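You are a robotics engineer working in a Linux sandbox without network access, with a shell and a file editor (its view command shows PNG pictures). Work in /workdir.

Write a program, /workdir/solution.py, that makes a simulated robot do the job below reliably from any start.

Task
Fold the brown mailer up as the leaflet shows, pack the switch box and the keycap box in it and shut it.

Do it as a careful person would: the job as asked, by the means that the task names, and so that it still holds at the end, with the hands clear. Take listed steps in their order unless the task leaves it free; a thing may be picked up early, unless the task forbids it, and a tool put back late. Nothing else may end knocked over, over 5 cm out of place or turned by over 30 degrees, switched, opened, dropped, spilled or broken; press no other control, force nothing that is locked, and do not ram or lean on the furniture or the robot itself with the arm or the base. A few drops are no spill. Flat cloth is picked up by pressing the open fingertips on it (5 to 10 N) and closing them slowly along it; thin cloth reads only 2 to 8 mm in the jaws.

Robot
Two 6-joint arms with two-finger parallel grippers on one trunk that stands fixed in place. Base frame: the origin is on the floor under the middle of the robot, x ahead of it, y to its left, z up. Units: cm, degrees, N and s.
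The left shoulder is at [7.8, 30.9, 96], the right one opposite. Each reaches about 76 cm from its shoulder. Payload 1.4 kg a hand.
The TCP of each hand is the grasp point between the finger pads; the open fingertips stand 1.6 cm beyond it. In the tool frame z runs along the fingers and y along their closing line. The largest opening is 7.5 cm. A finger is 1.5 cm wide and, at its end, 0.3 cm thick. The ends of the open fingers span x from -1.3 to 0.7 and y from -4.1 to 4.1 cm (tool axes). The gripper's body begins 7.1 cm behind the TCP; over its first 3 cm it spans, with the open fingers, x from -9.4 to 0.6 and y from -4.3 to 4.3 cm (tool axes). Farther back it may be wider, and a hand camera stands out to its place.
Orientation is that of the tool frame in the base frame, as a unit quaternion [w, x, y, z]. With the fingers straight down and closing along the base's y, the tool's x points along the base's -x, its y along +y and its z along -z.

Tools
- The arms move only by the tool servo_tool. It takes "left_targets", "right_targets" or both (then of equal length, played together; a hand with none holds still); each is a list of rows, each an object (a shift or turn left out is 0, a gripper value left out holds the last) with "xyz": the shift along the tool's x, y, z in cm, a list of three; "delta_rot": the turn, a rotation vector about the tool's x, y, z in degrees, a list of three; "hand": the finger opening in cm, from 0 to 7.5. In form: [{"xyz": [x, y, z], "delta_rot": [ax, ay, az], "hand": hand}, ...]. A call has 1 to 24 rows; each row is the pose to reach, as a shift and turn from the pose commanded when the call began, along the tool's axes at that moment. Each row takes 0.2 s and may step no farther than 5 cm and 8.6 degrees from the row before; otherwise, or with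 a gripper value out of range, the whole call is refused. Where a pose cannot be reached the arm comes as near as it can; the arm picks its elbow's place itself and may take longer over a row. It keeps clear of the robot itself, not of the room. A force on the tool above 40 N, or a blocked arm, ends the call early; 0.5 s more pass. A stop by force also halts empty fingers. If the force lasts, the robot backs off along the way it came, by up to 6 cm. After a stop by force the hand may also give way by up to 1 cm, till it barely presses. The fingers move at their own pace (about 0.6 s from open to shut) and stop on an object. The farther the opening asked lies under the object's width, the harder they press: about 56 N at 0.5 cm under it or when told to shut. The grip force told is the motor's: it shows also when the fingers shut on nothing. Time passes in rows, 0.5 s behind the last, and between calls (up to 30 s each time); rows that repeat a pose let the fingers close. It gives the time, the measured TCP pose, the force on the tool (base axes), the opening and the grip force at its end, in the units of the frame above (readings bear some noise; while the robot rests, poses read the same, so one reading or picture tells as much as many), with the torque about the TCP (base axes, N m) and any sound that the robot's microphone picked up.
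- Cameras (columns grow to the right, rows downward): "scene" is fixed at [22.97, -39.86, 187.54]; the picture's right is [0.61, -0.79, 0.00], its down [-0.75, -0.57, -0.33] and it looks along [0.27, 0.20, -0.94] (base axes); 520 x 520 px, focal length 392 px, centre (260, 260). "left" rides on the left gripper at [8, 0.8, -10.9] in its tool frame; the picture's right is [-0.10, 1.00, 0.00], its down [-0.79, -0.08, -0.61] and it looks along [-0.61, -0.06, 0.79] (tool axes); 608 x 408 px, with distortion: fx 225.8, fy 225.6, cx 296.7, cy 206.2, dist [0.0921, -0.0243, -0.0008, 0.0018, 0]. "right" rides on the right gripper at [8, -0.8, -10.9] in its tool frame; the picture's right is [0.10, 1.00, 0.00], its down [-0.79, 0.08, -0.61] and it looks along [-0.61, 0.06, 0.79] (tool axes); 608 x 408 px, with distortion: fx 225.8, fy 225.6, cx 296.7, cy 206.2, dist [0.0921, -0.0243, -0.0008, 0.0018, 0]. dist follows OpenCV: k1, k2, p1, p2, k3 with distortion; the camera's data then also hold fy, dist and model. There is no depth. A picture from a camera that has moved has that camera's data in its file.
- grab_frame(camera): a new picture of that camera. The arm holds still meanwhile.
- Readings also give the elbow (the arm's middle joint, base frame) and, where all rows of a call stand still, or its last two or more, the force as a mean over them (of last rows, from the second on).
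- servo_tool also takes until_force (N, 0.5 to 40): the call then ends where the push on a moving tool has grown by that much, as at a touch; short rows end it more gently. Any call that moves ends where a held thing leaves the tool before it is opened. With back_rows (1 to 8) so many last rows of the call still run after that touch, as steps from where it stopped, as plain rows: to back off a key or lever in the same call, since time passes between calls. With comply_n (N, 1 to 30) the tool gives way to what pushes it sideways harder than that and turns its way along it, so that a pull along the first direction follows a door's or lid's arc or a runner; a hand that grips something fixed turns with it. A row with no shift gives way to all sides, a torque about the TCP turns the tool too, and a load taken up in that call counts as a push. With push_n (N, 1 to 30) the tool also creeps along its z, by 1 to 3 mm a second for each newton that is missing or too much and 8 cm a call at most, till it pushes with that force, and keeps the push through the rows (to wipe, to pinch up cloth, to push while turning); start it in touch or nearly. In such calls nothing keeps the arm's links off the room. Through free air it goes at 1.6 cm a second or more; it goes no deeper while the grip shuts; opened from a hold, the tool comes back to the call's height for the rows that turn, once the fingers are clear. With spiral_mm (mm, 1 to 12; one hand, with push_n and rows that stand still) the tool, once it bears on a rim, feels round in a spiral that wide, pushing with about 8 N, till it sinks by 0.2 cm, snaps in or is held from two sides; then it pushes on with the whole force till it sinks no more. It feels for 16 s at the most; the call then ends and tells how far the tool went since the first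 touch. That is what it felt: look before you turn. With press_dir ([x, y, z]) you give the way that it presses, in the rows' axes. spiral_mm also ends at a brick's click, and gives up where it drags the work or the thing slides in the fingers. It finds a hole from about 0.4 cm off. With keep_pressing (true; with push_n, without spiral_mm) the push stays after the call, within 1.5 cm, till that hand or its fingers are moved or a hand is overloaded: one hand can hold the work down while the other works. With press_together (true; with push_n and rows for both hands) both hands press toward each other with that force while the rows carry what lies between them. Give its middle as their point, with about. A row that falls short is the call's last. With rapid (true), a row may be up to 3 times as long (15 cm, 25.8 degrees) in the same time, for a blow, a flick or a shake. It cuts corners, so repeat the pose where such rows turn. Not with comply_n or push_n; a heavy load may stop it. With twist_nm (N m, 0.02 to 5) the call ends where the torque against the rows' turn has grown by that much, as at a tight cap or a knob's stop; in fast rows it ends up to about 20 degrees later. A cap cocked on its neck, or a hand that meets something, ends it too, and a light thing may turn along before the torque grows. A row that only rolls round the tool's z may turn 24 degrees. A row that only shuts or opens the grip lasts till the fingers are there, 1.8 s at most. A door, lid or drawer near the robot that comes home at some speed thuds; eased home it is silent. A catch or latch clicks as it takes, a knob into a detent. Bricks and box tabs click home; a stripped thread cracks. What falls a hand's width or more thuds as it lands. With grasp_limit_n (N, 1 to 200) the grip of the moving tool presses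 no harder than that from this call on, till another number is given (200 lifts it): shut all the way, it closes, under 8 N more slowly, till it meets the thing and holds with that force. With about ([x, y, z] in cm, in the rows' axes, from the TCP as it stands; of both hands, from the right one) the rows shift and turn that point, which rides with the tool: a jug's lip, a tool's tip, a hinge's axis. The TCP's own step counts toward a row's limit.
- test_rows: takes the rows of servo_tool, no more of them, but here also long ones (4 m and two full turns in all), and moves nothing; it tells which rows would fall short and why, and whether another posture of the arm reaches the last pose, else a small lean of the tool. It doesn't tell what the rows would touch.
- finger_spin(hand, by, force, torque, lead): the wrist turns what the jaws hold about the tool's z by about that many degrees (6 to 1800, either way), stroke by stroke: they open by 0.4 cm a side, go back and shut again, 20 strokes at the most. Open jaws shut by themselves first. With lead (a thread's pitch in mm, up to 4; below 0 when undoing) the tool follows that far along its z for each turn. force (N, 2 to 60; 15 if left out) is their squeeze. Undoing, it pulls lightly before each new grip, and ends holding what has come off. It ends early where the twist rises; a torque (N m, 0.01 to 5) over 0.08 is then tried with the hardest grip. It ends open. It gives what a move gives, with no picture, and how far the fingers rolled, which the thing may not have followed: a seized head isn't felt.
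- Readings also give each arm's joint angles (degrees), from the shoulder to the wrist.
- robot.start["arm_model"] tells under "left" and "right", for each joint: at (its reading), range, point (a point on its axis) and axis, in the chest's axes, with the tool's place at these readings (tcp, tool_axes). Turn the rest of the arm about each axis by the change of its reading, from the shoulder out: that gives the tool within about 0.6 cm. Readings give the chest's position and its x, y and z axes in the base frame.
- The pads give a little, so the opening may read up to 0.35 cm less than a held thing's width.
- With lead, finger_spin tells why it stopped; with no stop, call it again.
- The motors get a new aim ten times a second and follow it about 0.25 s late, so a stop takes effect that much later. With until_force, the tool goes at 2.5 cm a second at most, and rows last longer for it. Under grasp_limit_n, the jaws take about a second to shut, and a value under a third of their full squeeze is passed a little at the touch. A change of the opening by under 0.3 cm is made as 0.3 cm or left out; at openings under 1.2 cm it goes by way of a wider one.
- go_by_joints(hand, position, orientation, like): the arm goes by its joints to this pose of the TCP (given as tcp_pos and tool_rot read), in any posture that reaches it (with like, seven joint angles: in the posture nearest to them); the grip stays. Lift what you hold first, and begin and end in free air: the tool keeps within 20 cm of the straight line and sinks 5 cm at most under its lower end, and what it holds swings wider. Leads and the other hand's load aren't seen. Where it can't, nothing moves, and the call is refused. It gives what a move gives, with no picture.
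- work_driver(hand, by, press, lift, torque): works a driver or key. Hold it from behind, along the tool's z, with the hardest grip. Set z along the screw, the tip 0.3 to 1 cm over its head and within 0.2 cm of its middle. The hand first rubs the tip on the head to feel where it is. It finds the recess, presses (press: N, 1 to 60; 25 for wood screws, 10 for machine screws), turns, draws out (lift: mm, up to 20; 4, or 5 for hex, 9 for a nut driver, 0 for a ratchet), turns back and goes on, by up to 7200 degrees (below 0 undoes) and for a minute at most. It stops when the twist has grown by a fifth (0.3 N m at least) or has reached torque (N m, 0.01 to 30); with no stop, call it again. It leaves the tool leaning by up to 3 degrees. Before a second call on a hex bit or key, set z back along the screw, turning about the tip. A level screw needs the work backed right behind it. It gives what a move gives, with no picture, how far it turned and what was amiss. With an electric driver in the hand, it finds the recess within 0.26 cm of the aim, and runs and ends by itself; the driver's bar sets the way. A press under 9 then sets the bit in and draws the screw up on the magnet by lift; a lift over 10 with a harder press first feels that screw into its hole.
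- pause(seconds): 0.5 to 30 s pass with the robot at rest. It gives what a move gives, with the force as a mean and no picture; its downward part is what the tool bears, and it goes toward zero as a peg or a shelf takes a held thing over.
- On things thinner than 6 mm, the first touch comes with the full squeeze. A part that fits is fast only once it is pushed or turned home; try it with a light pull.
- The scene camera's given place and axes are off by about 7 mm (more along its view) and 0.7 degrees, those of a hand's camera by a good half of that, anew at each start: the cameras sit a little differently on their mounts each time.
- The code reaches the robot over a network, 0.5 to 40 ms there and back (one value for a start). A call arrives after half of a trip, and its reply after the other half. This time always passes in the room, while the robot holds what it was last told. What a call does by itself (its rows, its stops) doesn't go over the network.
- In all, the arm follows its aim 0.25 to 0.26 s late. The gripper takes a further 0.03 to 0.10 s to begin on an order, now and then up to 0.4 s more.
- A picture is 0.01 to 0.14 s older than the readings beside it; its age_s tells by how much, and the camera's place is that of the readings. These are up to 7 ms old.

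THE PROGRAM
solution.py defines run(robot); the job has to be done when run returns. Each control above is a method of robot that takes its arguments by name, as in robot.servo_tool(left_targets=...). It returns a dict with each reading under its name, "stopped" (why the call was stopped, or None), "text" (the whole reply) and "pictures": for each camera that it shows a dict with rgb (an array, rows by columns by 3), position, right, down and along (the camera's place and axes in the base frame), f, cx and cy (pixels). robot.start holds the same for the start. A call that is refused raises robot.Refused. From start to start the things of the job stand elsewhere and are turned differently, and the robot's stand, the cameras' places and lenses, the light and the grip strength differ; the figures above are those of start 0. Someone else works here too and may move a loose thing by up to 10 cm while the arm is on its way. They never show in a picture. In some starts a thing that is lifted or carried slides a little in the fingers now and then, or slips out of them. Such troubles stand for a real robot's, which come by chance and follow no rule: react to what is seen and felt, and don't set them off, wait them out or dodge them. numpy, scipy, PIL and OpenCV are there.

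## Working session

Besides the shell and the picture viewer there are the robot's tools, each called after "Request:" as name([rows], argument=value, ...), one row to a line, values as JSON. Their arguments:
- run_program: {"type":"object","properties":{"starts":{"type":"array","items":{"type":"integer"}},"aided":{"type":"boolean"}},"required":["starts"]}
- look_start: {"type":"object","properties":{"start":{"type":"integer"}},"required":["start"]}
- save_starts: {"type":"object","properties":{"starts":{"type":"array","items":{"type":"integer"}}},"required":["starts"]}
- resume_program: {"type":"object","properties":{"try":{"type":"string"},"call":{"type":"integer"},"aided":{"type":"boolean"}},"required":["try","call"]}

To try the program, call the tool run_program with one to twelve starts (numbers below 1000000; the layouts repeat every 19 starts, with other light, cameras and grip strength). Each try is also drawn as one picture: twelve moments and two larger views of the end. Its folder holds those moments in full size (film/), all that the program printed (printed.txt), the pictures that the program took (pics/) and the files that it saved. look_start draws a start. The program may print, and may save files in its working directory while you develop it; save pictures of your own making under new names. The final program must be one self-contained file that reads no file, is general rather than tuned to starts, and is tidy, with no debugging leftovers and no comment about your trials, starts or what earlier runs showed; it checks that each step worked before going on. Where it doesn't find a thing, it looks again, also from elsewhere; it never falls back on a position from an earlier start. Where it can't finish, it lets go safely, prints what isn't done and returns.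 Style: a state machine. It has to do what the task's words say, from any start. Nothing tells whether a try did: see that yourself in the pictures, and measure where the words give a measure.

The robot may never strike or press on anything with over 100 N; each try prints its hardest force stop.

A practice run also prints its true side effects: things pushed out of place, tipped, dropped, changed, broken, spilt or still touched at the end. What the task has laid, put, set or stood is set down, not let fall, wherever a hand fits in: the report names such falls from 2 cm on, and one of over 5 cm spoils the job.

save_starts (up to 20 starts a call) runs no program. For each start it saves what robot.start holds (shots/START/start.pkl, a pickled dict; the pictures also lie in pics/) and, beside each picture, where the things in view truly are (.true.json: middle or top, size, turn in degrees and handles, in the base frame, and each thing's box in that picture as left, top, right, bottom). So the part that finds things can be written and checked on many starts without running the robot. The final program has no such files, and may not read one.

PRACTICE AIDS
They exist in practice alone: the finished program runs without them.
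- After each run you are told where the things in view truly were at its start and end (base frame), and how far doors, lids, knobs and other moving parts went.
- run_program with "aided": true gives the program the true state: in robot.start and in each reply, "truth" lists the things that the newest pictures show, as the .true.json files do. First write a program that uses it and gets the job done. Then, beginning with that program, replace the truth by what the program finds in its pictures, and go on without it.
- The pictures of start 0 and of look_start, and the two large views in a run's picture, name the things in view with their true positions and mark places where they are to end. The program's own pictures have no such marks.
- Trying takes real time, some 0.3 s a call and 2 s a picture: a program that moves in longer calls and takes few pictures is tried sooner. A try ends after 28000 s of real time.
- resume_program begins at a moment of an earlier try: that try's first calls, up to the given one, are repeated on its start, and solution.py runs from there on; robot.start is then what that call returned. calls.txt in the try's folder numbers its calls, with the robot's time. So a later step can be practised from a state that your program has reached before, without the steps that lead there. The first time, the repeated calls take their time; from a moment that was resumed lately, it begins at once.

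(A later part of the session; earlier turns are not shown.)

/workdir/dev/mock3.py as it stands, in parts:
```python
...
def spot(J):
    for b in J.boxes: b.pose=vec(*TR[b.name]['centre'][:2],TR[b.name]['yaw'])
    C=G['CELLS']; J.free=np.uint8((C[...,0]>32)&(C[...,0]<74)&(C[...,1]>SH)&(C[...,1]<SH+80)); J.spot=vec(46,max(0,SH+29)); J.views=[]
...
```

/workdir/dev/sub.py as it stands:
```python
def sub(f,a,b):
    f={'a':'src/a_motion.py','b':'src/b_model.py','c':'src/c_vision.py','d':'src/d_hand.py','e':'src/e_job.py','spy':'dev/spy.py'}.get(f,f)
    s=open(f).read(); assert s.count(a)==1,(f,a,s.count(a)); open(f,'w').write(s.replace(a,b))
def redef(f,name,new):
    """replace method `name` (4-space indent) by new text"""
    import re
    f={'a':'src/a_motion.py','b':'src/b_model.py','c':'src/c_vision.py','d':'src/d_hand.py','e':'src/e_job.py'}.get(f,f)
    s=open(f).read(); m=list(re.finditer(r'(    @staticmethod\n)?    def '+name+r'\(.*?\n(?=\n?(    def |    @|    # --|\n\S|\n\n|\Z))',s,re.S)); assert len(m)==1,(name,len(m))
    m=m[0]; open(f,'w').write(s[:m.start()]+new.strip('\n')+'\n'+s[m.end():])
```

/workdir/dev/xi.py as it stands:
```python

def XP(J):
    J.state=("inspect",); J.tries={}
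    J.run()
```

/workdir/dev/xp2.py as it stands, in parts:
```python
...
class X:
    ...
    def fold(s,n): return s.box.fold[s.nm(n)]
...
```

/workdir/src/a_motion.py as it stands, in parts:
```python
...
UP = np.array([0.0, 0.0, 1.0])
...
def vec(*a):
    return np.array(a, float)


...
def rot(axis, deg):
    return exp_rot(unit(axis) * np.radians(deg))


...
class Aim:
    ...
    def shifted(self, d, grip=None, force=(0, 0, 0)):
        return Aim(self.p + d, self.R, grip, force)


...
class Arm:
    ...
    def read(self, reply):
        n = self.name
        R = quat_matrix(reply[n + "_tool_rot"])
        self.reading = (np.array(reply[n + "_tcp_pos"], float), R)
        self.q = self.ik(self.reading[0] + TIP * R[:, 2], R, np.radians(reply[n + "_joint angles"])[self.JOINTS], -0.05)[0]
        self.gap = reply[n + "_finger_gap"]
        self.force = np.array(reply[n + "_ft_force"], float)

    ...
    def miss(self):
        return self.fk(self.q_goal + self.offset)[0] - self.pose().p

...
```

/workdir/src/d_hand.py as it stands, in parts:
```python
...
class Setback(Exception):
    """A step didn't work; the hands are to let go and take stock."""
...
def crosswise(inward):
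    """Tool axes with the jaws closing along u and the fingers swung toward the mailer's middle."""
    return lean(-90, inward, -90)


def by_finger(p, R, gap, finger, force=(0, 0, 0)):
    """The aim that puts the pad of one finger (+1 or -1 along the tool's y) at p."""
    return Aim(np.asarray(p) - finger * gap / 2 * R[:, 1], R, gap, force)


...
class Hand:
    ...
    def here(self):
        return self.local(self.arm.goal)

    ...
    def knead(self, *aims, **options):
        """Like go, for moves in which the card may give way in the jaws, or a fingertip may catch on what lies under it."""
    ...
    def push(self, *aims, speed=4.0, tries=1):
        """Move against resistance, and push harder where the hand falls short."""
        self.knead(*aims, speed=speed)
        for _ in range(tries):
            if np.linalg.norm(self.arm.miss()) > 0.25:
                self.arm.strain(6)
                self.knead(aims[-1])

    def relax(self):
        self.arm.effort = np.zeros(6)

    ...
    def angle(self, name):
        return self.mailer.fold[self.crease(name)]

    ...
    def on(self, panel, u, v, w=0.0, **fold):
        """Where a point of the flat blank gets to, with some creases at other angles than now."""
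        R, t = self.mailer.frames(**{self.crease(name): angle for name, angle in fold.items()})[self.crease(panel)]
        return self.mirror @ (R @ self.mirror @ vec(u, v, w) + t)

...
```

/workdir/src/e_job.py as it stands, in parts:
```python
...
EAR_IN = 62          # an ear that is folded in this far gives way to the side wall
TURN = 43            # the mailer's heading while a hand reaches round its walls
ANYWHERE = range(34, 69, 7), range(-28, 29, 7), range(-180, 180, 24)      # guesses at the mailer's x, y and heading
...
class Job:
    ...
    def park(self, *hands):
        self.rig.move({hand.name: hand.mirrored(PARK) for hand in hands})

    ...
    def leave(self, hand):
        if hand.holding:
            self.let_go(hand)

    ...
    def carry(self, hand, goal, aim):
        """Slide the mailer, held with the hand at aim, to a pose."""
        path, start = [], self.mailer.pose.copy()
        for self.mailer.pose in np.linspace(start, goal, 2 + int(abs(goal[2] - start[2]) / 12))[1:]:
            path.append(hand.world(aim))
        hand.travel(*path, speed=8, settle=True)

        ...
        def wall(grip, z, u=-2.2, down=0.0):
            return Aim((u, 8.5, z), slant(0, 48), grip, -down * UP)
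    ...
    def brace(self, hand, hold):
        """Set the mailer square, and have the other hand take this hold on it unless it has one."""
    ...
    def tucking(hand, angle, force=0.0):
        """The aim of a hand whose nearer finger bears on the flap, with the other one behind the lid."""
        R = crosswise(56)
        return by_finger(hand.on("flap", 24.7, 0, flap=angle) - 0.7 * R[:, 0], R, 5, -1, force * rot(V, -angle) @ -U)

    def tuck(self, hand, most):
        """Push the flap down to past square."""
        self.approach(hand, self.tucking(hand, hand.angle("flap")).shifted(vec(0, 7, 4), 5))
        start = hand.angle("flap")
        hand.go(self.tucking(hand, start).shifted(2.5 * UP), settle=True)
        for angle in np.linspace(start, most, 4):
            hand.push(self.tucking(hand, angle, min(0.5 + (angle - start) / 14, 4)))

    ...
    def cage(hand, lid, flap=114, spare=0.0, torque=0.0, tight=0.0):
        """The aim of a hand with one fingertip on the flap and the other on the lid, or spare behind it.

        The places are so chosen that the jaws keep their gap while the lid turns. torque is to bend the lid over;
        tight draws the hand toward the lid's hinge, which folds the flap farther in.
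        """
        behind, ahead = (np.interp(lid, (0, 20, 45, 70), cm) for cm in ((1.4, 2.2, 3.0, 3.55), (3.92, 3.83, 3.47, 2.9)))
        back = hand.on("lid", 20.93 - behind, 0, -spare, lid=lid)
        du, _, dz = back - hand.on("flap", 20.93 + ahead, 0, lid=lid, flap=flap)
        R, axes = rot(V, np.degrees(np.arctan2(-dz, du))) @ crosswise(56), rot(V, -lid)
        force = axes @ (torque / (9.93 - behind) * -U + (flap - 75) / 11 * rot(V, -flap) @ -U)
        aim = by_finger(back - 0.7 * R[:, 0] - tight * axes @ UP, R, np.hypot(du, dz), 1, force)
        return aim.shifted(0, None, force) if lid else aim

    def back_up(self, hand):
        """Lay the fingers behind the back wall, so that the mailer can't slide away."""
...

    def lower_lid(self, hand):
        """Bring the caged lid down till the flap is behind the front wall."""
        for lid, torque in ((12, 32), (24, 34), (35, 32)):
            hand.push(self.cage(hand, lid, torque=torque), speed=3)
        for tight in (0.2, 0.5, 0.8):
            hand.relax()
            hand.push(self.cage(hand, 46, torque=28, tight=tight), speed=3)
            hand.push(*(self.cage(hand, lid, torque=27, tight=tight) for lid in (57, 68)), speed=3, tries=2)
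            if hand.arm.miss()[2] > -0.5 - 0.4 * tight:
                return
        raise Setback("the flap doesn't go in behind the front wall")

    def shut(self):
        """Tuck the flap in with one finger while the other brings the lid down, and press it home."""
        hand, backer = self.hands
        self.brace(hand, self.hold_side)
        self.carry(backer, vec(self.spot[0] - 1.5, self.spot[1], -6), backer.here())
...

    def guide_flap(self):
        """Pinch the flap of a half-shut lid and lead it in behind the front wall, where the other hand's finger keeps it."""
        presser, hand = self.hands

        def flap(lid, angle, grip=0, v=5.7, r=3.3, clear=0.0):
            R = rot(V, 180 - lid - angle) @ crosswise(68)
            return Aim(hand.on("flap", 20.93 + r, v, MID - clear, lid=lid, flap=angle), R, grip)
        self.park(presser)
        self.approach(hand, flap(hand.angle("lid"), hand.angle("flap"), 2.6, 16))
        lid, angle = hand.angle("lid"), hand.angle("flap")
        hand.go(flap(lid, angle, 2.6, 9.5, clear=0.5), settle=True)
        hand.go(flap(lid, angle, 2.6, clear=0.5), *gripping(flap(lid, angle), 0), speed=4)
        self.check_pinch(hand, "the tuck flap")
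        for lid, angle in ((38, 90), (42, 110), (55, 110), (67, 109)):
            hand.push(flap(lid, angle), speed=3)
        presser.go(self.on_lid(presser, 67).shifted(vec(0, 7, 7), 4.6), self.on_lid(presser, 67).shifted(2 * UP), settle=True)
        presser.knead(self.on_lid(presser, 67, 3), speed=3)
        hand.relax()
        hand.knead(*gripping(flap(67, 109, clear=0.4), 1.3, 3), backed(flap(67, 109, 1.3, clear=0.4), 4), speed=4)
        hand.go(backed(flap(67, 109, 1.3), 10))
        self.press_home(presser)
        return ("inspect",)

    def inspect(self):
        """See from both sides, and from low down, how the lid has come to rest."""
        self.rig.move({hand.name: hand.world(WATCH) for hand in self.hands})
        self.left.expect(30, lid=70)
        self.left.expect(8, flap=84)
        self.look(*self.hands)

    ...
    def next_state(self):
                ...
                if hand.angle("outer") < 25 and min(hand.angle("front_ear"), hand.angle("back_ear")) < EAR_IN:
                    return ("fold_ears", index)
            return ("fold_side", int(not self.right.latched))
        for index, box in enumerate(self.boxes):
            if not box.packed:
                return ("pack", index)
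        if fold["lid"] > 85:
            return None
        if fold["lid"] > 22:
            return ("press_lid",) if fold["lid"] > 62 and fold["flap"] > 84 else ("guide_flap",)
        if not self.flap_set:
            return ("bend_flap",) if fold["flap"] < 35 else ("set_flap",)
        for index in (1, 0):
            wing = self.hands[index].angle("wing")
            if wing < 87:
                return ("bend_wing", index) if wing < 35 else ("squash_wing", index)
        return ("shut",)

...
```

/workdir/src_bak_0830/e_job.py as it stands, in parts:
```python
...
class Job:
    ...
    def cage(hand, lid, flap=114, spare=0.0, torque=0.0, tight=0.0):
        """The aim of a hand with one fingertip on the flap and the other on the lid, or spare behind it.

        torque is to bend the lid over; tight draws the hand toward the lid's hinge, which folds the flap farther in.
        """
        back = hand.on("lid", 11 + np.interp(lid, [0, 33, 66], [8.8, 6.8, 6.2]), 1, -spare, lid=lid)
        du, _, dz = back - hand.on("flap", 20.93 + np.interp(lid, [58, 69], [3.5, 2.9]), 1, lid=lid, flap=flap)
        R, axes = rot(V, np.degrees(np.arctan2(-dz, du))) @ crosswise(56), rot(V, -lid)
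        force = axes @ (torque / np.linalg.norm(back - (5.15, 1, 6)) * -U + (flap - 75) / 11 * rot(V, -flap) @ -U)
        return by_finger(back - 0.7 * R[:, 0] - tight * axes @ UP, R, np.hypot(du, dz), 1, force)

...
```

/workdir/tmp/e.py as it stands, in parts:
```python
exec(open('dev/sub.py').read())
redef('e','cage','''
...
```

```bash
cd /workdir && sed -n '/def brace/,/def lift_front/p;/def hold_side/,/def fold_ears/p' src/e_job.py | head -150; grep -n "    def " src/e_job.py | sed -n 20,60p
```

```text
    def hold_side(self, hand):
        def wall(grip, z, u=-2.2, down=0.0):
            return Aim((u, 8.5, z), slant(0, 48), grip, -down * UP)
        self.approach(hand, wall(3.2, 12, -6))
        hand.go(wall(3.2, 8, -3.5), settle=True)
        hand.holding = True
        hand.go(wall(3.2, 4.2), *gripping(wall(0, 4.2), 0), wall(0, 4.2, down=3), speed=8)
        self.check_pinch(hand, "the side wall", 0.6, 1.2)

    def hold_lid(self, hand):
        """Pinch the lid from the side, reaching across its flat wing."""
        def lid(v, grip, lift=0.0):
            angle = hand.angle("lid")
            return Aim(hand.on("lid", 13.7 + lift, v, MID, lid=angle), rot(V, -angle) @ crosswise(70), grip)
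        self.approach(hand, lid(19, 5, 3))
        hand.go(lid(13.5, 5), settle=True)
        hand.holding = True
        hand.go(lid(6.3, 5), *gripping(lid(6.3, 0), 0), speed=8)
        self.check_pinch(hand, "the lid")
        hand.expect(3, lid=0)
        hand.go(lid(6.3, 0), speed=4)

    def brace(self, hand, hold):
    def brace(self, hand, hold):
        """Set the mailer square, and have the other hand take this hold on it unless it has one."""
        """Set the mailer square, and have the other hand take this hold on it unless it has one."""
        holder = self.other(hand)
        holder = self.other(hand)
        if not holder.holding:
        if not holder.holding:
            self.leave(hand)
            self.leave(hand)
            self.turn(0)
            self.turn(0)
            self.park(hand)
            self.park(hand)
            hold(holder)
            hold(holder)


    @staticmethod
    @staticmethod
    def wing_grip(hand, angle, grip=0):
    def wing_grip(hand, angle, grip=0):
        lid = hand.angle("lid")
        lid = hand.angle("lid")
        return Aim(hand.on("wing", 14.4, 10.1, MID, wing=angle), rot(V, 1 - lid) @ lean(angle - 90, 74, angle - 90), grip)
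        return Aim(hand.on("wing", 14.4, 10.1, MID, wing=angle), rot(V, 1 - lid) @ lean(angle - 90, 74, angle - 90), grip)


    def hold_wing(self, hand):
    def hold_wing(self, hand):
        """Pinch a wing, coming along it from its edge."""
        """Pinch a wing, coming along it from its edge."""
        self.approach(hand, backed(self.wing_grip(hand, min(hand.angle("wing"), 92), 4), 11))
        self.approach(hand, backed(self.wing_grip(hand, min(hand.angle("wing"), 92), 4), 11))
        grip = self.wing_grip(hand, min(hand.angle("wing"), 92), 4)
        grip = self.wing_grip(hand, min(hand.angle("wing"), 92), 4)
        hand.go(backed(grip, 5), settle=True)
        hand.go(backed(grip, 5), settle=True)
        hand.go(grip, *gripping(grip, 0), speed=8)
        hand.go(grip, *gripping(grip, 0), speed=8)
        self.check_pinch(hand, "the wing")
        self.check_pinch(hand, "the wing")


    def bend_wing(self, index):
    def bend_wing(self, index):
        """Swing a wing in, to break its crease."""
        """Swing a wing in, to break its crease."""
        hand = self.hands[index]
        hand = self.hands[index]
        self.brace(hand, self.hold_side)
        self.brace(hand, self.hold_side)
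        self.hold_wing(hand)
        self.hold_wing(hand)
        hand.go(*(self.wing_grip(hand, angle) for angle in np.linspace(hand.angle("wing"), 100, 9)[1:]), speed=4)
        hand.go(*(self.wing_grip(hand, angle) for angle in np.linspace(hand.angle("wing"), 100, 9)[1:]), speed=4)
        self.robot.pause(seconds=8)
        self.robot.pause(seconds=8)
        hand.go(self.wing_grip(hand, 80), self.wing_grip(hand, 58), speed=8)
        hand.go(self.wing_grip(hand, 80), self.wing_grip(hand, 58), speed=8)
        self.let_go(hand)
        self.let_go(hand)
        hand.expect(8, wing=57)
        hand.expect(8, wing=57)


    def squash_wing(self, index):
    def squash_wing(self, index):
        """Sweep a bent wing round with one finger and press it flat on the lid, so that it springs back to about square."""
        """Sweep a bent wing round with one finger and press it flat on the lid, so that it springs back to about square."""
        hand, R = self.hands[index], crosswise(70)
        hand, R = self.hands[index], crosswise(70)


        def sweep(angle, force=0.0):
        def sweep(angle, force=0.0):
            p, ahead = (hand.on("wing", 14.8, 10.7, -0.6, wing=a) for a in (angle, angle + 1))
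            p, ahead = (hand.on("wing", 14.8, 10.7, -0.6, wing=a) for a in (angle, angle + 1))
            return by_finger(p, R, 5, -1, force * unit(ahead - p))
            return by_finger(p, R, 5, -1, force * unit(ahead - p))


        def astride(grip, behind, force=0.0):
        def astride(grip, behind, force=0.0):
            return by_finger(hand.on("wing", 14.8, 10, MID, wing=180) + behind * U, R, grip, 1, -force * V)
            return by_finger(hand.on("wing", 14.8, 10, MID, wing=180) + behind * U, R, grip, 1, -force * V)
        self.brace(hand, self.hold_side)
        self.brace(hand, self.hold_side)
        self.approach(hand, sweep(hand.angle("wing")).shifted(vec(0, 8.5, 2), 5))
        self.approach(hand, sweep(hand.angle("wing")).shifted(vec(0, 8.5, 2), 5))
        start = hand.angle("wing")
        start = hand.angle("wing")
        hand.go(sweep(start).shifted(2.5 * V), settle=True)
        hand.go(sweep(start).shifted(2.5 * V), settle=True)
        for angle in np.linspace(start, 135, 5):
        for angle in np.linspace(start, 135, 5):
            hand.push(sweep(angle, min(0.5 + (angle - start) / 15, 3.5)))
            hand.push(sweep(angle, min(0.5 + (angle - start) / 15, 3.5)))
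        hand.go(astride(4, 0.5, 3.5), astride(3, 0.3, 3.5), speed=4)
        hand.go(astride(4, 0.5, 3.5), astride(3, 0.3, 3.5), speed=4)
        hand.relax()
        hand.relax()
        hand.go(*(astride(grip, 0.1, 3 * min(grip, 1)) for grip in (2, 1, 0.5, 0, 0, 0)))
        hand.go(*(astride(grip, 0.1, 3 * min(grip, 1)) for grip in (2, 1, 0.5, 0, 0, 0)))
        self.check_pinch(hand, "the lid and its wing", 0.28, 1.1)
        self.check_pinch(hand, "the lid and its wing", 0.28, 1.1)
        self.robot.pause(seconds=4)
        self.robot.pause(seconds=4)
        hand.knead(*(astride(grip, 0.6) for grip in (1.5, 3, 4.5, 6, 7, 7)))
        hand.knead(*(astride(grip, 0.6) for grip in (1.5, 3, 4.5, 6, 7, 7)))
        hand.go(astride(7, 0.6).shifted(7 * V), astride(7, 0.6).shifted(vec(0, 13, 3)), speed=12)
        hand.go(astride(7, 0.6).shifted(7 * V), astride(7, 0.6).shifted(vec(0, 13, 3)), speed=12)
        hand.expect(4, wing=101)
        hand.expect(4, wing=101)
        self.look(hand)
        self.look(hand)


    def bend_flap(self):
    def bend_flap(self):
        """Pinch the tuck flap from the side and swing it over."""
        """Pinch the tuck flap from the side and swing it over."""
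        hand = self.right
        hand = self.right


        def flap(angle, lid, grip=0, force=0.0):
        def flap(angle, lid, grip=0, force=0.0):
235:            def margin(pose, distances):
259:    def nudge(self, corners, goal):
266:        def aims(gap, height, down=0.0):
293:    def swung(self):
302:    def place(self):
314:        def least_push(ends):
322:    def hold_floor(self, hand, u):
329:    def peel(self, hand, wall, top):
333:        def edge(angle, out=0.0, z=0.0, inward=0.0, lift=0.0, down=0.0):
345:    def take_ear(self, hand, wall, u, R, top):
358:    def check_pinch(self, hand, what, least=0.1, most=0.45):
364:    def lift_front(self):
368:        def ear(angle, grip=0):
382:    def front_grip(angle, grip=0, down=0.0, r=2.2, aside=False):
387:    def hold_front(self, hand, aside=False):
389:        def at(angle, grip=0, r=2.2):
398:    def carry(self, hand, goal, aim):
405:    def fold_front(self):
418:    def fold_back(self):
422:        def ear(angle, grip=0, down=0.0):
447:    def push_ear(self, hand, wall):
453:        def behind(angle, force=0.0):
467:    def steady(self, holder, down=0.0):
482:    def fold_ears(self, index):
492:    def right_back(self, hand):
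494:        def behind(angle, out=0.0):
503:    def roll_side(self, hand, holder, loose, hold):
505:        def outside(angle):
523:    def gather_side(self, hand):
525:        def pad(outer, r, inward, gap, force=0.0, down=0.0, off=0.0):
534:    def latch(self, hand):
536:        def astride(z, grip, down=0.0):
549:    def note_side(hand, latched):
557:    def fold_side(self, index):
592:    def seat_side(self, index):
596:        def atop(z, down=0.0):
614:    def turn(self, yaw):
616:        def pose(yaw):
635:    def over(box, u, v, z, tilt):
639:    def way_in(self, box, hand):
650:    def check_packed(self, box, hand, felt=False):
```

```bash
cd /workdir && for r in 111 112 113 116 118 119; do d=$(ls -d runs/${r}_*); echo "## $d"; grep -v "^  look\|^  call" $d/log.txt | cut -c1-130 | head -14; done; echo; sed -n 1,40p runs/119_start107/trace.txt | cut -c1-150; sed -n 1,48p src/b_model.py
```

```text
## runs/111_start110
  CAGE 40: L54/50 T96/97 1.0,0.7,-0.9 miss 0.4,-0.2,0.4
  CAGE 50: L61/57 T99/102 1.2,0.7,-0.1 miss -0.0,-0.3,0.4
  CAGE 59: L62/59 T103/104 1.5,0.6,-0.4 miss -0.6,-0.1,-0.3
  CAGE 69: L89/59 T114/102 2.1,0.2,-0.3 miss -1.3,0.1,-1.2
  peek 513 end M47.0,1.7,1 T=60 F=91 fe-=90 i+=92 i-=93 L=51 o+=90 o-=90 w+=100 w-=100
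END 513 M47.0,1.7,1 T=60 F=91 fe-=90 i+=92 i-=93 L=51 o+=90 o-=90 w+=100 w-=100 swi 47.1,1.9,75.1 key 47.0,1.3,76.8
## runs/112_start110
== shut call 474 t808 M46.0,1.3,1 B=90 T=73 F=90 fe-=90 i-=93 o+=90 o-=90 t+=88 t-=88 w+=101 w-=101
  lid 480 L1/0 T73/73
  lid 493 L5/2 T112/113
  lid 496 L16/11 T110/112
  lid 499 L22/17 T110/111
  lid 502 L35/30 T112/114
  lid 505 L48/43 T111/114
  lid 508 L55/50 T111/114
  lid 511 L79/75 T107/107
  lid 514 L58/54 T88/82
  lid 516 L57/52 T92/81
  lid 519 L57/53 T92/81
  lid 521 L58/54 T92/81
  lid 523 L59/56 T92/81
## runs/113_start110
== shut call 474 t808 M46.0,1.3,1 B=90 T=73 F=90 fe-=90 i-=93 o+=90 o-=90 t+=88 t-=88 w+=101 w-=101
  lid 480 L1/0 T73/73
  lid 491 L7/3 T112/114
  lid 494 L19/14 T109/110
  lid 497 L26/21 T112/114
  lid 500 L36/32 T113/115
  lid 503 L54/50 T110/112
  lid 506 L69/65 T106/108
  lid 509 L77/74 T107/102
== inspect call 514 t851 M47.3,2.9,2 T=88 F=89 fe-=89 i+=92 i-=93 L=91 o-=90 w+=100 w-=100
  lid 517 L89/91 T88/88
  SAY 522 Done: the mailer is folded, packed and shut.
END 522 M47.3,2.9,2 i+=92 i-=93 o+=90 o-=90 w+=100 swi 47.5,3.1,75.1 key 47.4,2.4,76.8
## runs/116_start107
== shut call 465 t787 M46.1,0.0,2 B=91 be-=90 T=72 F=90 fe-=90 i-=93 o-=90 t+=87 t-=88 w+=101 w-=100
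  lid 471 L2/1 T71/72
  lid 484 L6/2 T111/111
  lid 487 L18/12 T109/110
  lid 490 L24/19 T112/114
  lid 492 L39/35 T112/110
  lid 495 L57/51 T106/108
  lid 498 L60/55 T104/106
  lid 501 L63/59 T105/105
  lid 504 L63/59 T106/106
== inspect call 509 t832 M49.8,1.3,3 B=91 be+=90 T=63 F=90 fe+=90 i+=92 L=51 o+=90 w+=101 w-=100
  lid 512 L55/0 T59/63
== shut call 512 t834 M49.8,1.3,3 be-=90 T=63 fe+=90 fe-=90 i+=92 i-=92 o+=90 o-=90 w+=101 w-=100
  lid 517 L52/51 T62/63
## runs/118_start107
== shut call 465 t787 M46.1,0.0,2 B=91 T=72 F=90 fe-=90 i-=93 o+=90 o-=90 t+=87 t-=88 w+=101 w-=100
  lid 472 L4/0 T71/72
  lid 477 L1/0 T69/72
== inspect call 506 t837 M44.6,-0.2,-7 B=91 be+=90 T=88 F=89 i+=92 i-=93 L=91 o+=90 o-=90 w+=101
  lid 509 L89/91 T88/88
  SAY 514 Done: the mailer is folded, packed and shut.
END 514 M44.6,-0.2,-7 i+=92 i-=93 o+=90 o-=90 w+=101 w-=100 swi 44.5,0.2,75.1 key 44.3,-0.3,76.8
## runs/119_start107
== shut call 465 t787 M46.1,0.0,2 B=91 T=72 F=90 fe-=90 i-=93 o+=90 o-=90 t+=87 t-=88 w+=101 w-=100
  lid 472 L4/1 T71/72
  lid 477 L2/1 T69/72
== inspect call 508 t840 M44.4,-0.1,-7 B=91 be+=90 T=88 F=89 i+=92 i-=93 L=91 o+=90 o-=90 w+=101
  lid 511 L89/91 T88/88
  SAY 516 Done: the mailer is folded, packed and shut.
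END 516 M44.4,-0.1,-7 i+=92 i-=93 o+=90 o-=90 w+=101 w-=100 swi 44.3,0.4,75.1 key 44.1,-0.1,76.8

466 carry:1288   r(-1.9,8.9,4.3) e(0.3,0.0,0.1) g0.88 M44.9,-0.3,-7
467 carry:1288   r(-2.0,8.8,4.3) e(0.2,-0.0,0.1) g0.88 M44.8,-0.3,-7
468 carry:1288   r(-2.0,8.8,4.3) e(0.2,-0.0,0.1) g0.88 M44.8,-0.3,-7
469 let_go:972   r(-9.7,8.7,11.0) e(-0.0,0.0,0.1) g3.17 M44.6,-0.2,-7 i+=92
470 approach:957   r(0.1,24.2,13.0) e(0.1,0.2,0.0) g0.00 M44.6,-0.2,-7
471 approach:958 go_b  M44.6,-0.2,-7
472 look:933 grab  M44.6,-0.2,-7 be+=89
473 back_up:1709   r(7.5,1.6,4.4) e(0.0,0.1,-0.0) g0.00 M44.6,-0.2,-7
474 back_up:1710   r(5.8,1.5,4.5) e(0.1,0.0,0.1) g0.00 M44.6,-0.2,-7
475 approach:957   l(3.4,6.5,22.0) e(-0.0,-0.1,0.3) g4.97 M44.6,-0.2,-7
476 approach:958 go_b  M44.6,-0.2,-7
477 look:933 grab  M44.6,-0.2,-7
478 tuck:1676   l(3.9,-0.4,20.2) e(-0.1,0.0,-0.2) g4.97 M44.6,-0.2,-7
479 tuck:1676   l(4.0,-0.5,20.5) e(-0.0,-0.1,0.1) g4.97 M44.6,-0.2,-7
480 tuck:1678   l(3.8,-0.5,17.6) e(-0.2,-0.1,-0.3) g4.97 M44.6,-0.2,-7 T=75 L=3
481 tuck:1678   l(4.0,-0.3,17.6) e(-0.0,0.1,-0.3) g4.97 M44.6,-0.2,-7
482 tuck:1678   l(3.9,-0.3,17.3) e(0.1,0.1,0.0) g4.97 M44.6,-0.2,-7 T=80
483 tuck:1678   l(3.7,-0.4,16.8) e(-0.0,0.0,0.1) g4.97 M44.6,-0.2,-7 T=87
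484 tuck:1678   l(3.7,-0.2,15.9) e(-0.0,0.2,-0.2) g4.97 M44.6,-0.2,-7 T=100
485 tuck:1678   l(3.6,-0.3,15.7) e(-0.1,0.1,-0.4) g4.97 M44.6,-0.2,-7 T=102
486 shut:1734   l(4.1,-0.3,15.5) e(-0.0,0.1,-0.2) g4.58 M44.6,-0.2,-7
487 shut:1734   l(4.0,-0.5,15.7) e(0.1,-0.1,0.1) g4.08 M44.6,-0.2,-7 T=105
488 shut:1734   l(3.8,-0.4,15.8) e(0.1,-0.0,0.3) g3.60 M44.6,-0.2,-7
489 lower_lid:1716   l(3.6,-0.4,15.4) e(-0.1,0.0,0.1) g3.33 M44.6,-0.2,-7 T=113
490 lower_lid:1716   l(1.7,-0.4,14.7) e(-0.3,-0.1,0.3) g3.33 M44.6,-0.2,-7 T=108 L=13
491 lower_lid:1716   l(1.7,-0.5,14.6) e(-0.3,-0.1,0.2) g3.33 M44.6,-0.2,-7
492 lower_lid:1716   l(0.8,-0.4,13.6) e(0.3,-0.1,0.3) g3.67 M44.6,-0.2,-7 T=113 L=20
493 lower_lid:1716   l(1.0,-0.6,13.8) e(0.4,-0.2,0.5) g3.62 M44.6,-0.4,-7
494 lower_lid:1716   l(-0.2,-0.5,13.1) e(-0.7,-0.1,-0.2) g3.65 r(6.1,1.5,4.6) e(-0.0,-0.1,0.2) g0.00 M44.6,-0.4,-7 T=105 L=28
495 lower_lid:1716   l(-1.9,-0.3,11.2) e(-1.4,0.1,-0.8) g3.83 M44.6,-0.3,-7 T=93 L=48
496 lower_lid:1716   l(-1.8,-0.2,11.2) e(-1.3,0.2,-0.8) g3.83 M44.6,-0.3,-7
497 lower_lid:1719   l(-1.8,-0.1,10.2) e(-0.5,0.3,-0.7) g3.85 M44.6,-0.2,-7 T=107 L=53
498 lower_lid:1719   l(-1.8,-0.1,10.2) e(-0.5,0.3,-0.6) g3.85 M44.6,-0.2,-7
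499 lower_lid:1719   l(-2.0,-0.1,9.3) e(0.0,0.3,-0.2) g3.75 M44.7,-0.2,-7 T=114 L=58
500 lower_lid:1719   l(-2.0,-0.1,9.2) e(-0.0,0.3,-0.3) g4.10 M44.7,-0.2,-7 T=109
501 lower_lid:1719   l(-2.2,-0.2,8.1) e(0.3,0.2,0.2) g3.85 M44.8,-0.3,-7 T=113 L=66
502 lower_lid:1719   l(-2.3,-0.3,7.9) e(0.2,0.1,-0.0) g3.85 M44.8,-0.3,-7 L=68
503 press_lid:1747   l(-3.1,0.1,7.2) e(0.5,0.5,-0.2) g5.65 M44.5,-0.1,-7 T=103 L=72
504 press_lid:1747   l(-3.9,0.1,7.0) e(0.7,0.5,-0.2) g7.38 M44.4,-0.1,-7 T=101 L=76
505 press_lid:1747   l(-4.3,-0.1,6.2) e(0.4,0.3,-0.4) g7.35 M44.4,-0.1,-7 T=88 L=91


# ---------------------------------------------------------------- the mailer and the boxes

TABLE = 74.0         # height of the table top
BOARD = 0.3          # thickness of the card
MID = BOARD / 2


def whole(half):
    return half + [(u, -v) for u, v in half[::-1] if v]


def cut_blank():
    """The flat blank's panels as name: (parent, point on the crease, direction away from it, outline).

    u runs from the floor's middle toward the lid and v to the left; a name's last sign tells the side.
    """
    panels = {
        "floor": (None, (0, 0), (1, 0), whole([(-5.15, 8.85), (5.15, 8.85)])),
        "front": ("floor", (-5.15, 0), (-1, 0), whole([(-9.9, 0), (-10.2, 0.7), (-10.9, 1), (-10.9, 8.5), (-5.15, 8.5)])),
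        "back": ("floor", (5.15, 0), (1, 0), whole([(5.15, 8.5), (11, 8.5)])),
        "lid": ("back", (11, 0), (1, 0), whole([(11, 7.75), (20.93, 7.75)])),
        "flap": ("lid", (20.93, 0), (1, 0), whole([(20.93, 7.3), (24.5, 7.2), (25.6, 6.7), (26.05, 5.7)])),
    }
    ear = [(5.5, 8.5), (5.5, 13), (5.8, 13.3), (9.2, 13.3), (10.75, 11), (10.75, 8.5)]
    wing = [(11.2, 7.75), (11.9, 9.6), (13.5, 11.3), (15.8, 12.65), (18.3, 12.65), (20.2, 7.75)]
    for s, tag in ((1, "+"), (-1, "-")):
        for name, parent, crease, outline in (
                ("front_ear", "front", 8.5, [(-u, v) for u, v in ear]),
                ("back_ear", "back", 8.5, ear),
                ("wing", "lid", 7.75, wing),
                ("outer", "floor", 8.85, [(-5.15, 8.85), (-5.15, 14.62), (5.15, 14.62), (5.15, 8.85)]),
                ("top", "outer" + tag, 14.62, [(-4.8, 14.62), (-4.8, 15.32), (4.8, 15.32), (4.8, 14.62)]),
                ("inner", "top" + tag, 15.32, [(-4.75, 15.32), (-4.75, 20.95), (4.75, 20.95), (4.75, 15.32)])):
            panels[name + tag] = (parent, (0, s * crease), (0, s), [(u, s * v) for u, v in outline])
    return panels


PANELS = cut_blank()
NAMES = list(PANELS)
CREASES = NAMES[1:]


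SIDE = ("outer", "top", "inner")
SIDE_SHAPES = np.array([(0, 0, 0), (35, 5, 5), (46, 24, 28), (48, 41, 65), (85, 55, 85), (90, 75, 104)])      # in which a loose side may rest
LID_SHAPES = [(lid, flap) for lid in range(0, 70, 6) for flap in (60, 75, 90)] + [(70, 104), (77, 100), (84, 95), (91, 88)]     # and the lid with its flap
```

```bash
cd /workdir && cp -r src src_bak_1000 && cat > tmp/ed.py <<'E'
exec(open('dev/sub.py').read())
import re
s=open('src/e_job.py').read()
a=s.index("    def guide_flap(self):"); b=s.index("    def inspect(self):")
open('src/e_job.py','w').write(s[:a]+s[b:])
sub('e','''        R = crosswise(56)
        return by_finger(hand.on("flap", 24.7, 0, flap=angle) - 0.7 * R[:, 0], R, 5, -1, force * rot(V, -angle) @ -U)''',
'''        lid = hand.angle("lid")
        R = rot(V, -lid / 2) @ crosswise(56)
        return by_finger(hand.on("flap", 24.7, 0, flap=angle) - 0.7 * R[:, 0], R, 5, -1, force * rot(V, -lid - angle) @ -U)''')
sub('e','''        aim = by_finger(back - 0.7 * R[:, 0] - tight * axes @ UP, R, np.hypot(du, dz), 1, force)
        return aim.shifted(0, None, force) if lid else aim''','''        return by_finger(back - 0.7 * R[:, 0] - tight * axes @ UP, R, np.hypot(du, dz), 1, force)''')
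redef('e','lower_lid','''    def lower_lid(self, hand):
        """Bring the caged lid down till the flap is behind the front wall."""
        def caged(lid, torque, tight=0.0):
            aim = self.cage(hand, lid, torque=torque, tight=tight)
            return aim.shifted(0, None, aim.force)
        for lid, torque in ((12, 32), (24, 34), (35, 32)):
            if lid > hand.angle("lid"):
                hand.push(caged(lid, torque), speed=3)
        for tight in (0.2, 0.5, 0.8):
            hand.relax()
            hand.push(caged(46, 28, tight), speed=3)
            hand.push(caged(57, 27, tight), caged(68, 27, tight), speed=3, tries=2)
            if hand.arm.miss()[2] > -0.5 - 0.4 * tight:
                return
        raise Setback("the flap doesn't go in behind the front wall")
''')
sub('e','''        self.brace(hand, self.hold_side)
        self.carry(backer, vec(self.spot[0] - 1.5, self.spot[1], -6), backer.here())
        self.leave(backer)
        self.back_up(backer)
        self.tuck(hand, 98)
        for flap, spare in ((100, 0.9), (106, 0.4), (114, 0)):
            hand.knead(self.cage(hand, 0, flap, spare, 8 - 8 * spare), speed=3)
''','''        if hand.angle("lid") < AJAR:
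            self.brace(hand, self.hold_side)
            self.carry(backer, vec(self.spot[0] - 1.5, self.spot[1], -6), backer.here())
            self.leave(backer)
        else:
            self.park(hand)
        self.back_up(backer)
        self.tuck(hand, 98)
        lid = hand.angle("lid") if hand.angle("lid") > 8 else 0
        for flap, spare in ((100, 0.9), (106, 0.4), (114, 0)):
            hand.knead(self.cage(hand, lid, flap, spare, 8 - 8 * spare), speed=3)
''')
sub('e','''        if fold["lid"] > 22:
            return ("press_lid",) if fold["lid"] > 62 and fold["flap"] > 84 else ("guide_flap",)''','''        if fold["lid"] > AJAR:
            return ("press_lid",) if fold["lid"] > 62 and fold["flap"] > 84 else ("shut",)''')
sub('e','''TURN = 43  ''','''AJAR = 20            # a lid that is bent over farther than this bars the way to the side walls
TURN = 43  ''')
open('tmp/done','w')
E
python3 tmp/ed.py && cat dev/sub.py && sed -n '/def shut/,/def on_lid/p' src/e_job.py && dev/mk 0 "" runs/116_start107/st509.st,runs/110_start110/st510.st dev/xi.py && grep -n "==" runs/110_start110/log.txt | tail -4
```

```text
def sub(f,a,b):
    f={'a':'src/a_motion.py','b':'src/b_model.py','c':'src/c_vision.py','d':'src/d_hand.py','e':'src/e_job.py','spy':'dev/spy.py'}.get(f,f)
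    s=open(f).read(); assert s.count(a)==1,(f,a,s.count(a)); open(f,'w').write(s.replace(a,b))
def redef(f,name,new):
    """replace method `name` (4-space indent) by new text"""
    import re
    f={'a':'src/a_motion.py','b':'src/b_model.py','c':'src/c_vision.py','d':'src/d_hand.py','e':'src/e_job.py'}.get(f,f)
    s=open(f).read(); m=list(re.finditer(r'(    @staticmethod\n)?    def '+name+r'\(.*?\n(?=\n?(    def |    @|    # --|\n\S|\n\n|\Z))',s,re.S)); assert len(m)==1,(name,len(m))
    m=m[0]; open(f,'w').write(s[:m.start()]+new.strip('\n')+'\n'+s[m.end():])
    def shut(self):
        """Tuck the flap in with one finger while the other brings the lid down, and press it home."""
        hand, backer = self.hands
        if hand.angle("lid") < AJAR:
            self.brace(hand, self.hold_side)
            self.carry(backer, vec(self.spot[0] - 1.5, self.spot[1], -6), backer.here())
            self.leave(backer)
        else:
            self.park(hand)
        self.back_up(backer)
        self.tuck(hand, 98)
        lid = hand.angle("lid") if hand.angle("lid") > 8 else 0
        for flap, spare in ((100, 0.9), (106, 0.4), (114, 0)):
            hand.knead(self.cage(hand, lid, flap, spare, 8 - 8 * spare), speed=3)
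        self.check_pinch(hand, "the lid's corner", 3, 4.4)
        self.lower_lid(hand)
        hand.relax()
        self.press_home(hand)
        backer.go(backer.here().shifted(2 * U), backer.here().shifted(vec(2, 14, 6)))
        backer.holding = False
        return ("inspect",)

    @staticmethod
    def on_lid(hand, lid, force=0.0):
97:== shut call 510 t853 M47.0,2.1,1 B=91 be+=90 T=60 F=91 fe+=90 i+=92 L=52 o+=90 w+=100 w-=100
100:== shut call 534 t885 M48.9,2.5,3 B=91 be+=90 T=61 F=91 fe+=90 i+=92 L=52 o+=90 w+=100 w-=100
103:== shut call 559 t918 M51.1,2.8,2 B=91 be+=90 T=61 F=91 fe+=90 i+=92 L=52 o+=90 w+=100 w-=100
106:== recover call 566 t928 M55.0,-1.3,-1 B=91 be+=90 T=74 F=91 fe-=90 i+=92 i-=93 L=52 o+=90 w+=100 w-=100
```

```bash
cd /workdir && cat > tmp/ed.py <<'E'
exec(open('dev/sub.py').read())
sub('e','''        lid = hand.angle("lid") if hand.angle("lid") > 8 else 0
''','')
sub('e','''self.cage(hand, lid, flap, spare, 8 - 8 * spare)''','''self.cage(hand, hand.angle("lid"), flap, spare, 8 - 8 * spare)''')
E
python3 tmp/ed.py && dev/mk 0 "" runs/116_start107/st509.st,runs/110_start110/st510.st dev/xi.py
```

```text
(no output)
```

Request:
resume_program(try="116_start107", call=509, aided=true)

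```text
start 107: the program ran to its end; ended at 1044 s after 159 calls; force stops 0; side effects: none; picture: runs/125_start107/film.png
truly, at the start (base frame, cm): brown mailer middle [48.3, 6.9, 74.1], turned -112.0 degrees; switch box middle [53.3, 37.1, 74.8], turned -90.0 degrees; brown mailer inside top [48.7, 6.8, 74.3], turned -112.0 degrees; keycap box middle [52.7, -15.3, 74.8], turned 132.0 degrees; folded teal t-shirt middle [56.4, -42.6, 76.9], turned -89.0 degrees; folded black t-shirt middle [58.1, -42.1, 74.9], turned -91.0 degrees; screen spray middle [44.0, 55.6, 79.5], turned -90.0 degrees; air blower middle [43.5, 62.3, 79.8], turned -90.0 degrees; red lens brush middle [43.0, 68.8, 78.8], turned -90.0 degrees; putty pot middle [52.5, 58.3, 76.9], turned -90.0 degrees; swab tube middle [52.0, 70.6, 78.5], turned -90.0 degrees; brown mailer right inner wall middle [41.5, -9.9, 74.1], turned to -0.0 degrees (shut 90.0, open 0.0)
truly, at the end (base frame, cm): brown mailer middle [51.6, 0.6, 74.1], turned -99.0 degrees; switch box middle [51.3, 1.1, 75.1], turned 83.0 degrees; brown mailer inside top [51.9, 0.5, 74.3], turned -99.0 degrees; keycap box middle [51.2, 0.6, 76.8], turned -99.0 degrees; folded teal t-shirt middle [56.4, -42.6, 76.9], turned -89.0 degrees; folded black t-shirt middle [58.1, -42.1, 74.9], turned -91.0 degrees; brown mailer right wall top middle [50.2, -7.8, 80.0], turned to 86.4 degrees (shut 90.0, open 0.0); brown mailer right lid wing middle [50.1, -6.6, 81.3], turned to 100.3 degrees (shut 90.0, open 0.0); brown mailer right outer wall middle [50.1, -8.1, 77.1], turned to 89.5 degrees (shut 90.0, open 0.0); brown mailer left lid wing middle [52.5, 7.8, 81.3], turned to 100.5 degrees (shut 90.0, open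 0.0); brown mailer left wall top middle [52.9, 9.0, 80.0], turned to 86.6 degrees (shut 90.0, open 0.0); brown mailer right inner wall middle [50.2, -7.4, 77.2], turned to 92.8 degrees (shut 90.0, open 0.0); brown mailer tuck flap middle [46.3, 1.5, 84.9], turned to 59.7 degrees (shut 90.0, open 0.0); brown mailer left outer wall middle [53.0, 9.3, 77.1], turned to 89.5 degrees (shut 90.0, open 0.0); brown mailer left inner wall middle [52.9, 8.6, 77.2], turned to 92.7 degrees (shut 90.0, open 0.0); brown mailer front wall middle [46.5, 1.4, 77.0], turned to 90.8 degrees (shut 90.0, open 0.0)
truly, parts that move: brown mailer right inner wall turns from 90 (shut) to 0 (open) degrees: -0 at the start, -0 to 92.8 on the way, 92.8 at the end; brown mailer tuck flap turns from 90 (shut) to 0 (open) degrees: 62.8 at the start, 59.7 to 87.9 on the way, 59.7 at the end; brown mailer left lid wing turns from 90 (shut) to 0 (open) degrees: 100.7 at the start, 100.5 to 100.7 on the way, 100.5 at the end; brown mailer lid turns from 90 (shut) to 0 (open) degrees: 50.6 at the start, 50.4 to 84.9 on the way, 52.1 at the end; brown mailer left wall top turns from 90 (shut) to 0 (open) degrees: 87 at the start, 86.6 to 87 on the way, 86.6 at the end; brown mailer front wall turns from 90 (shut) to 0 (open) degrees: 90.5 at the start, 90.4 to 91.3 on the way, 90.8 at the end; brown mailer left outer wall turns from 90 (shut) to 0 (open) degrees: 89.5 at the start, 89.5 to 89.5 on the way, 89.5 at the end; brown mailer right lid wing turns from 90 (shut) to 0 (open) degrees: 100.4 at the start, 100.3 to 100.4 on the way, 100.3 at the end
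Not done: the mailer isn't shut
```

Request:
resume_program(try="110_start110", call=510, aided=true)

```text
start 110: the program ran to its end; ended at 1069 s after 159 calls; force stops 0; side effects: none; picture: runs/126_start110/film.png
truly, at the start (base frame, cm): brown mailer middle [45.6, 4.5, 74.1], turned -4.0 degrees; switch box middle [41.8, 37.9, 74.8], turned -115.0 degrees; brown mailer inside top [45.6, 4.9, 74.3], turned -4.0 degrees; keycap box middle [40.2, -19.6, 74.8], turned 4.0 degrees; brown mailer left front ear middle [34.4, -2.7, 74.1], turned to -0.0 degrees (shut 90.0, open 0.0); brown mailer left inner wall middle [27.5, 5.6, 74.1], turned to -0.0 degrees (shut 90.0, open 0.0); brown mailer left wall top middle [30.6, 5.4, 74.1], turned to -0.0 degrees (shut 90.0, open 0.0); brown mailer left outer wall middle [33.9, 5.2, 74.1], turned to -0.0 degrees (shut 90.0, open 0.0); brown mailer front wall middle [45.1, -3.5, 74.1], turned to 0.0 degrees (shut 90.0, open 0.0); brown mailer left back ear middle [35.4, 13.1, 74.1], turned to 0.0 degrees (shut 90.0, open 0.0); brown mailer left lid wing middle [36.9, 21.0, 74.1], turned to 0.0 degrees (shut 90.0, open 0.0); brown mailer back wall middle [46.1, 12.5, 74.1], turned to -0.0 degrees (shut 90.0, open 0.0); brown mailer lid middle [46.6, 20.4, 74.1], turned to -0.0 degrees (shut 90.0, open 0.0); brown mailer tuck flap middle [47.1, 27.9, 74.1], turned to -0.0 degrees (shut 90.0, open 0.0); brown mailer right front ear middle [55.8, -4.1, 74.1], turned to -0.0 degrees (shut 90.0, open 0.0); brown mailer right outer wall middle [57.3, 3.7, 74.1], turned to -0.0 degrees (shut 90.0, open 0.0)
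truly, at the end (base frame, cm): brown mailer middle [49.2, 1.2, 74.1], turned -100.0 degrees; switch box middle [49.5, 1.3, 75.1], turned 84.0 degrees; keycap box middle [49.3, 0.8, 76.8], turned 83.0 degrees; folded teal t-shirt middle [51.4, -42.6, 76.9], turned -89.0 degrees; folded black t-shirt middle [53.1, -42.1, 74.9], turned -91.0 degrees; putty pot middle [47.5, 58.3, 76.9], turned -90.0 degrees; brown mailer right wall top middle [47.7, -7.1, 80.0], turned to 85.7 degrees (shut 90.0, open 0.0); brown mailer right lid wing middle [47.7, -5.9, 81.3], turned to 100.3 degrees (shut 90.0, open 0.0); brown mailer right outer wall middle [47.6, -7.5, 77.1], turned to 89.5 degrees (shut 90.0, open 0.0); brown mailer left lid wing middle [50.3, 8.5, 81.3], turned to 100.3 degrees (shut 90.0, open 0.0); brown mailer left wall top middle [50.8, 9.6, 80.0], turned to 87.1 degrees (shut 90.0, open 0.0); brown mailer right inner wall middle [47.8, -6.8, 77.2], turned to 93.5 degrees (shut 90.0, open 0.0); brown mailer tuck flap middle [44.0, 2.2, 84.9], turned to 60.4 degrees (shut 90.0, open 0.0); brown mailer left outer wall middle [50.8, 10.0, 77.1], turned to 89.5 degrees (shut 90.0, open 0.0); brown mailer left inner wall middle [50.7, 9.3, 77.2], turned to 92.2 degrees (shut 90.0, open 0.0); brown mailer front wall middle [44.2, 2.2, 77.0], turned to 90.8 degrees (shut 90.0, open 0.0)
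truly, parts that move: brown mailer left front ear turns from 90 (shut) to 0 (open) degrees: -0 at the start, -0 to 89.5 on the way, 89.5 at the end; brown mailer left inner wall turns from 90 (shut) to 0 (open) degrees: -0 at the start, -0 to 92.2 on the way, 92.2 at the end; brown mailer left wall top turns from 90 (shut) to 0 (open) degrees: -0 at the start, -0 to 87.8 on the way, 87.1 at the end; brown mailer left outer wall turns from 90 (shut) to 0 (open) degrees: -0 at the start, -0 to 89.5 on the way, 89.5 at the end; brown mailer front wall turns from 90 (shut) to 0 (open) degrees: 0 at the start, 0 to 91.3 on the way, 90.8 at the end; brown mailer left back ear turns from 90 (shut) to 0 (open) degrees: 0 at the start, 0 to 0 on the way, 0 at the end; brown mailer left lid wing turns from 90 (shut) to 0 (open) degrees: 0 at the start, 0 to 100.7 on the way, 100.3 at the end; brown mailer back wall turns from 90 (shut) to 0 (open) degrees: -0 at the start, -0 to 91.3 on the way, 91.2 at the end
Not done: the mailer isn't shut
```

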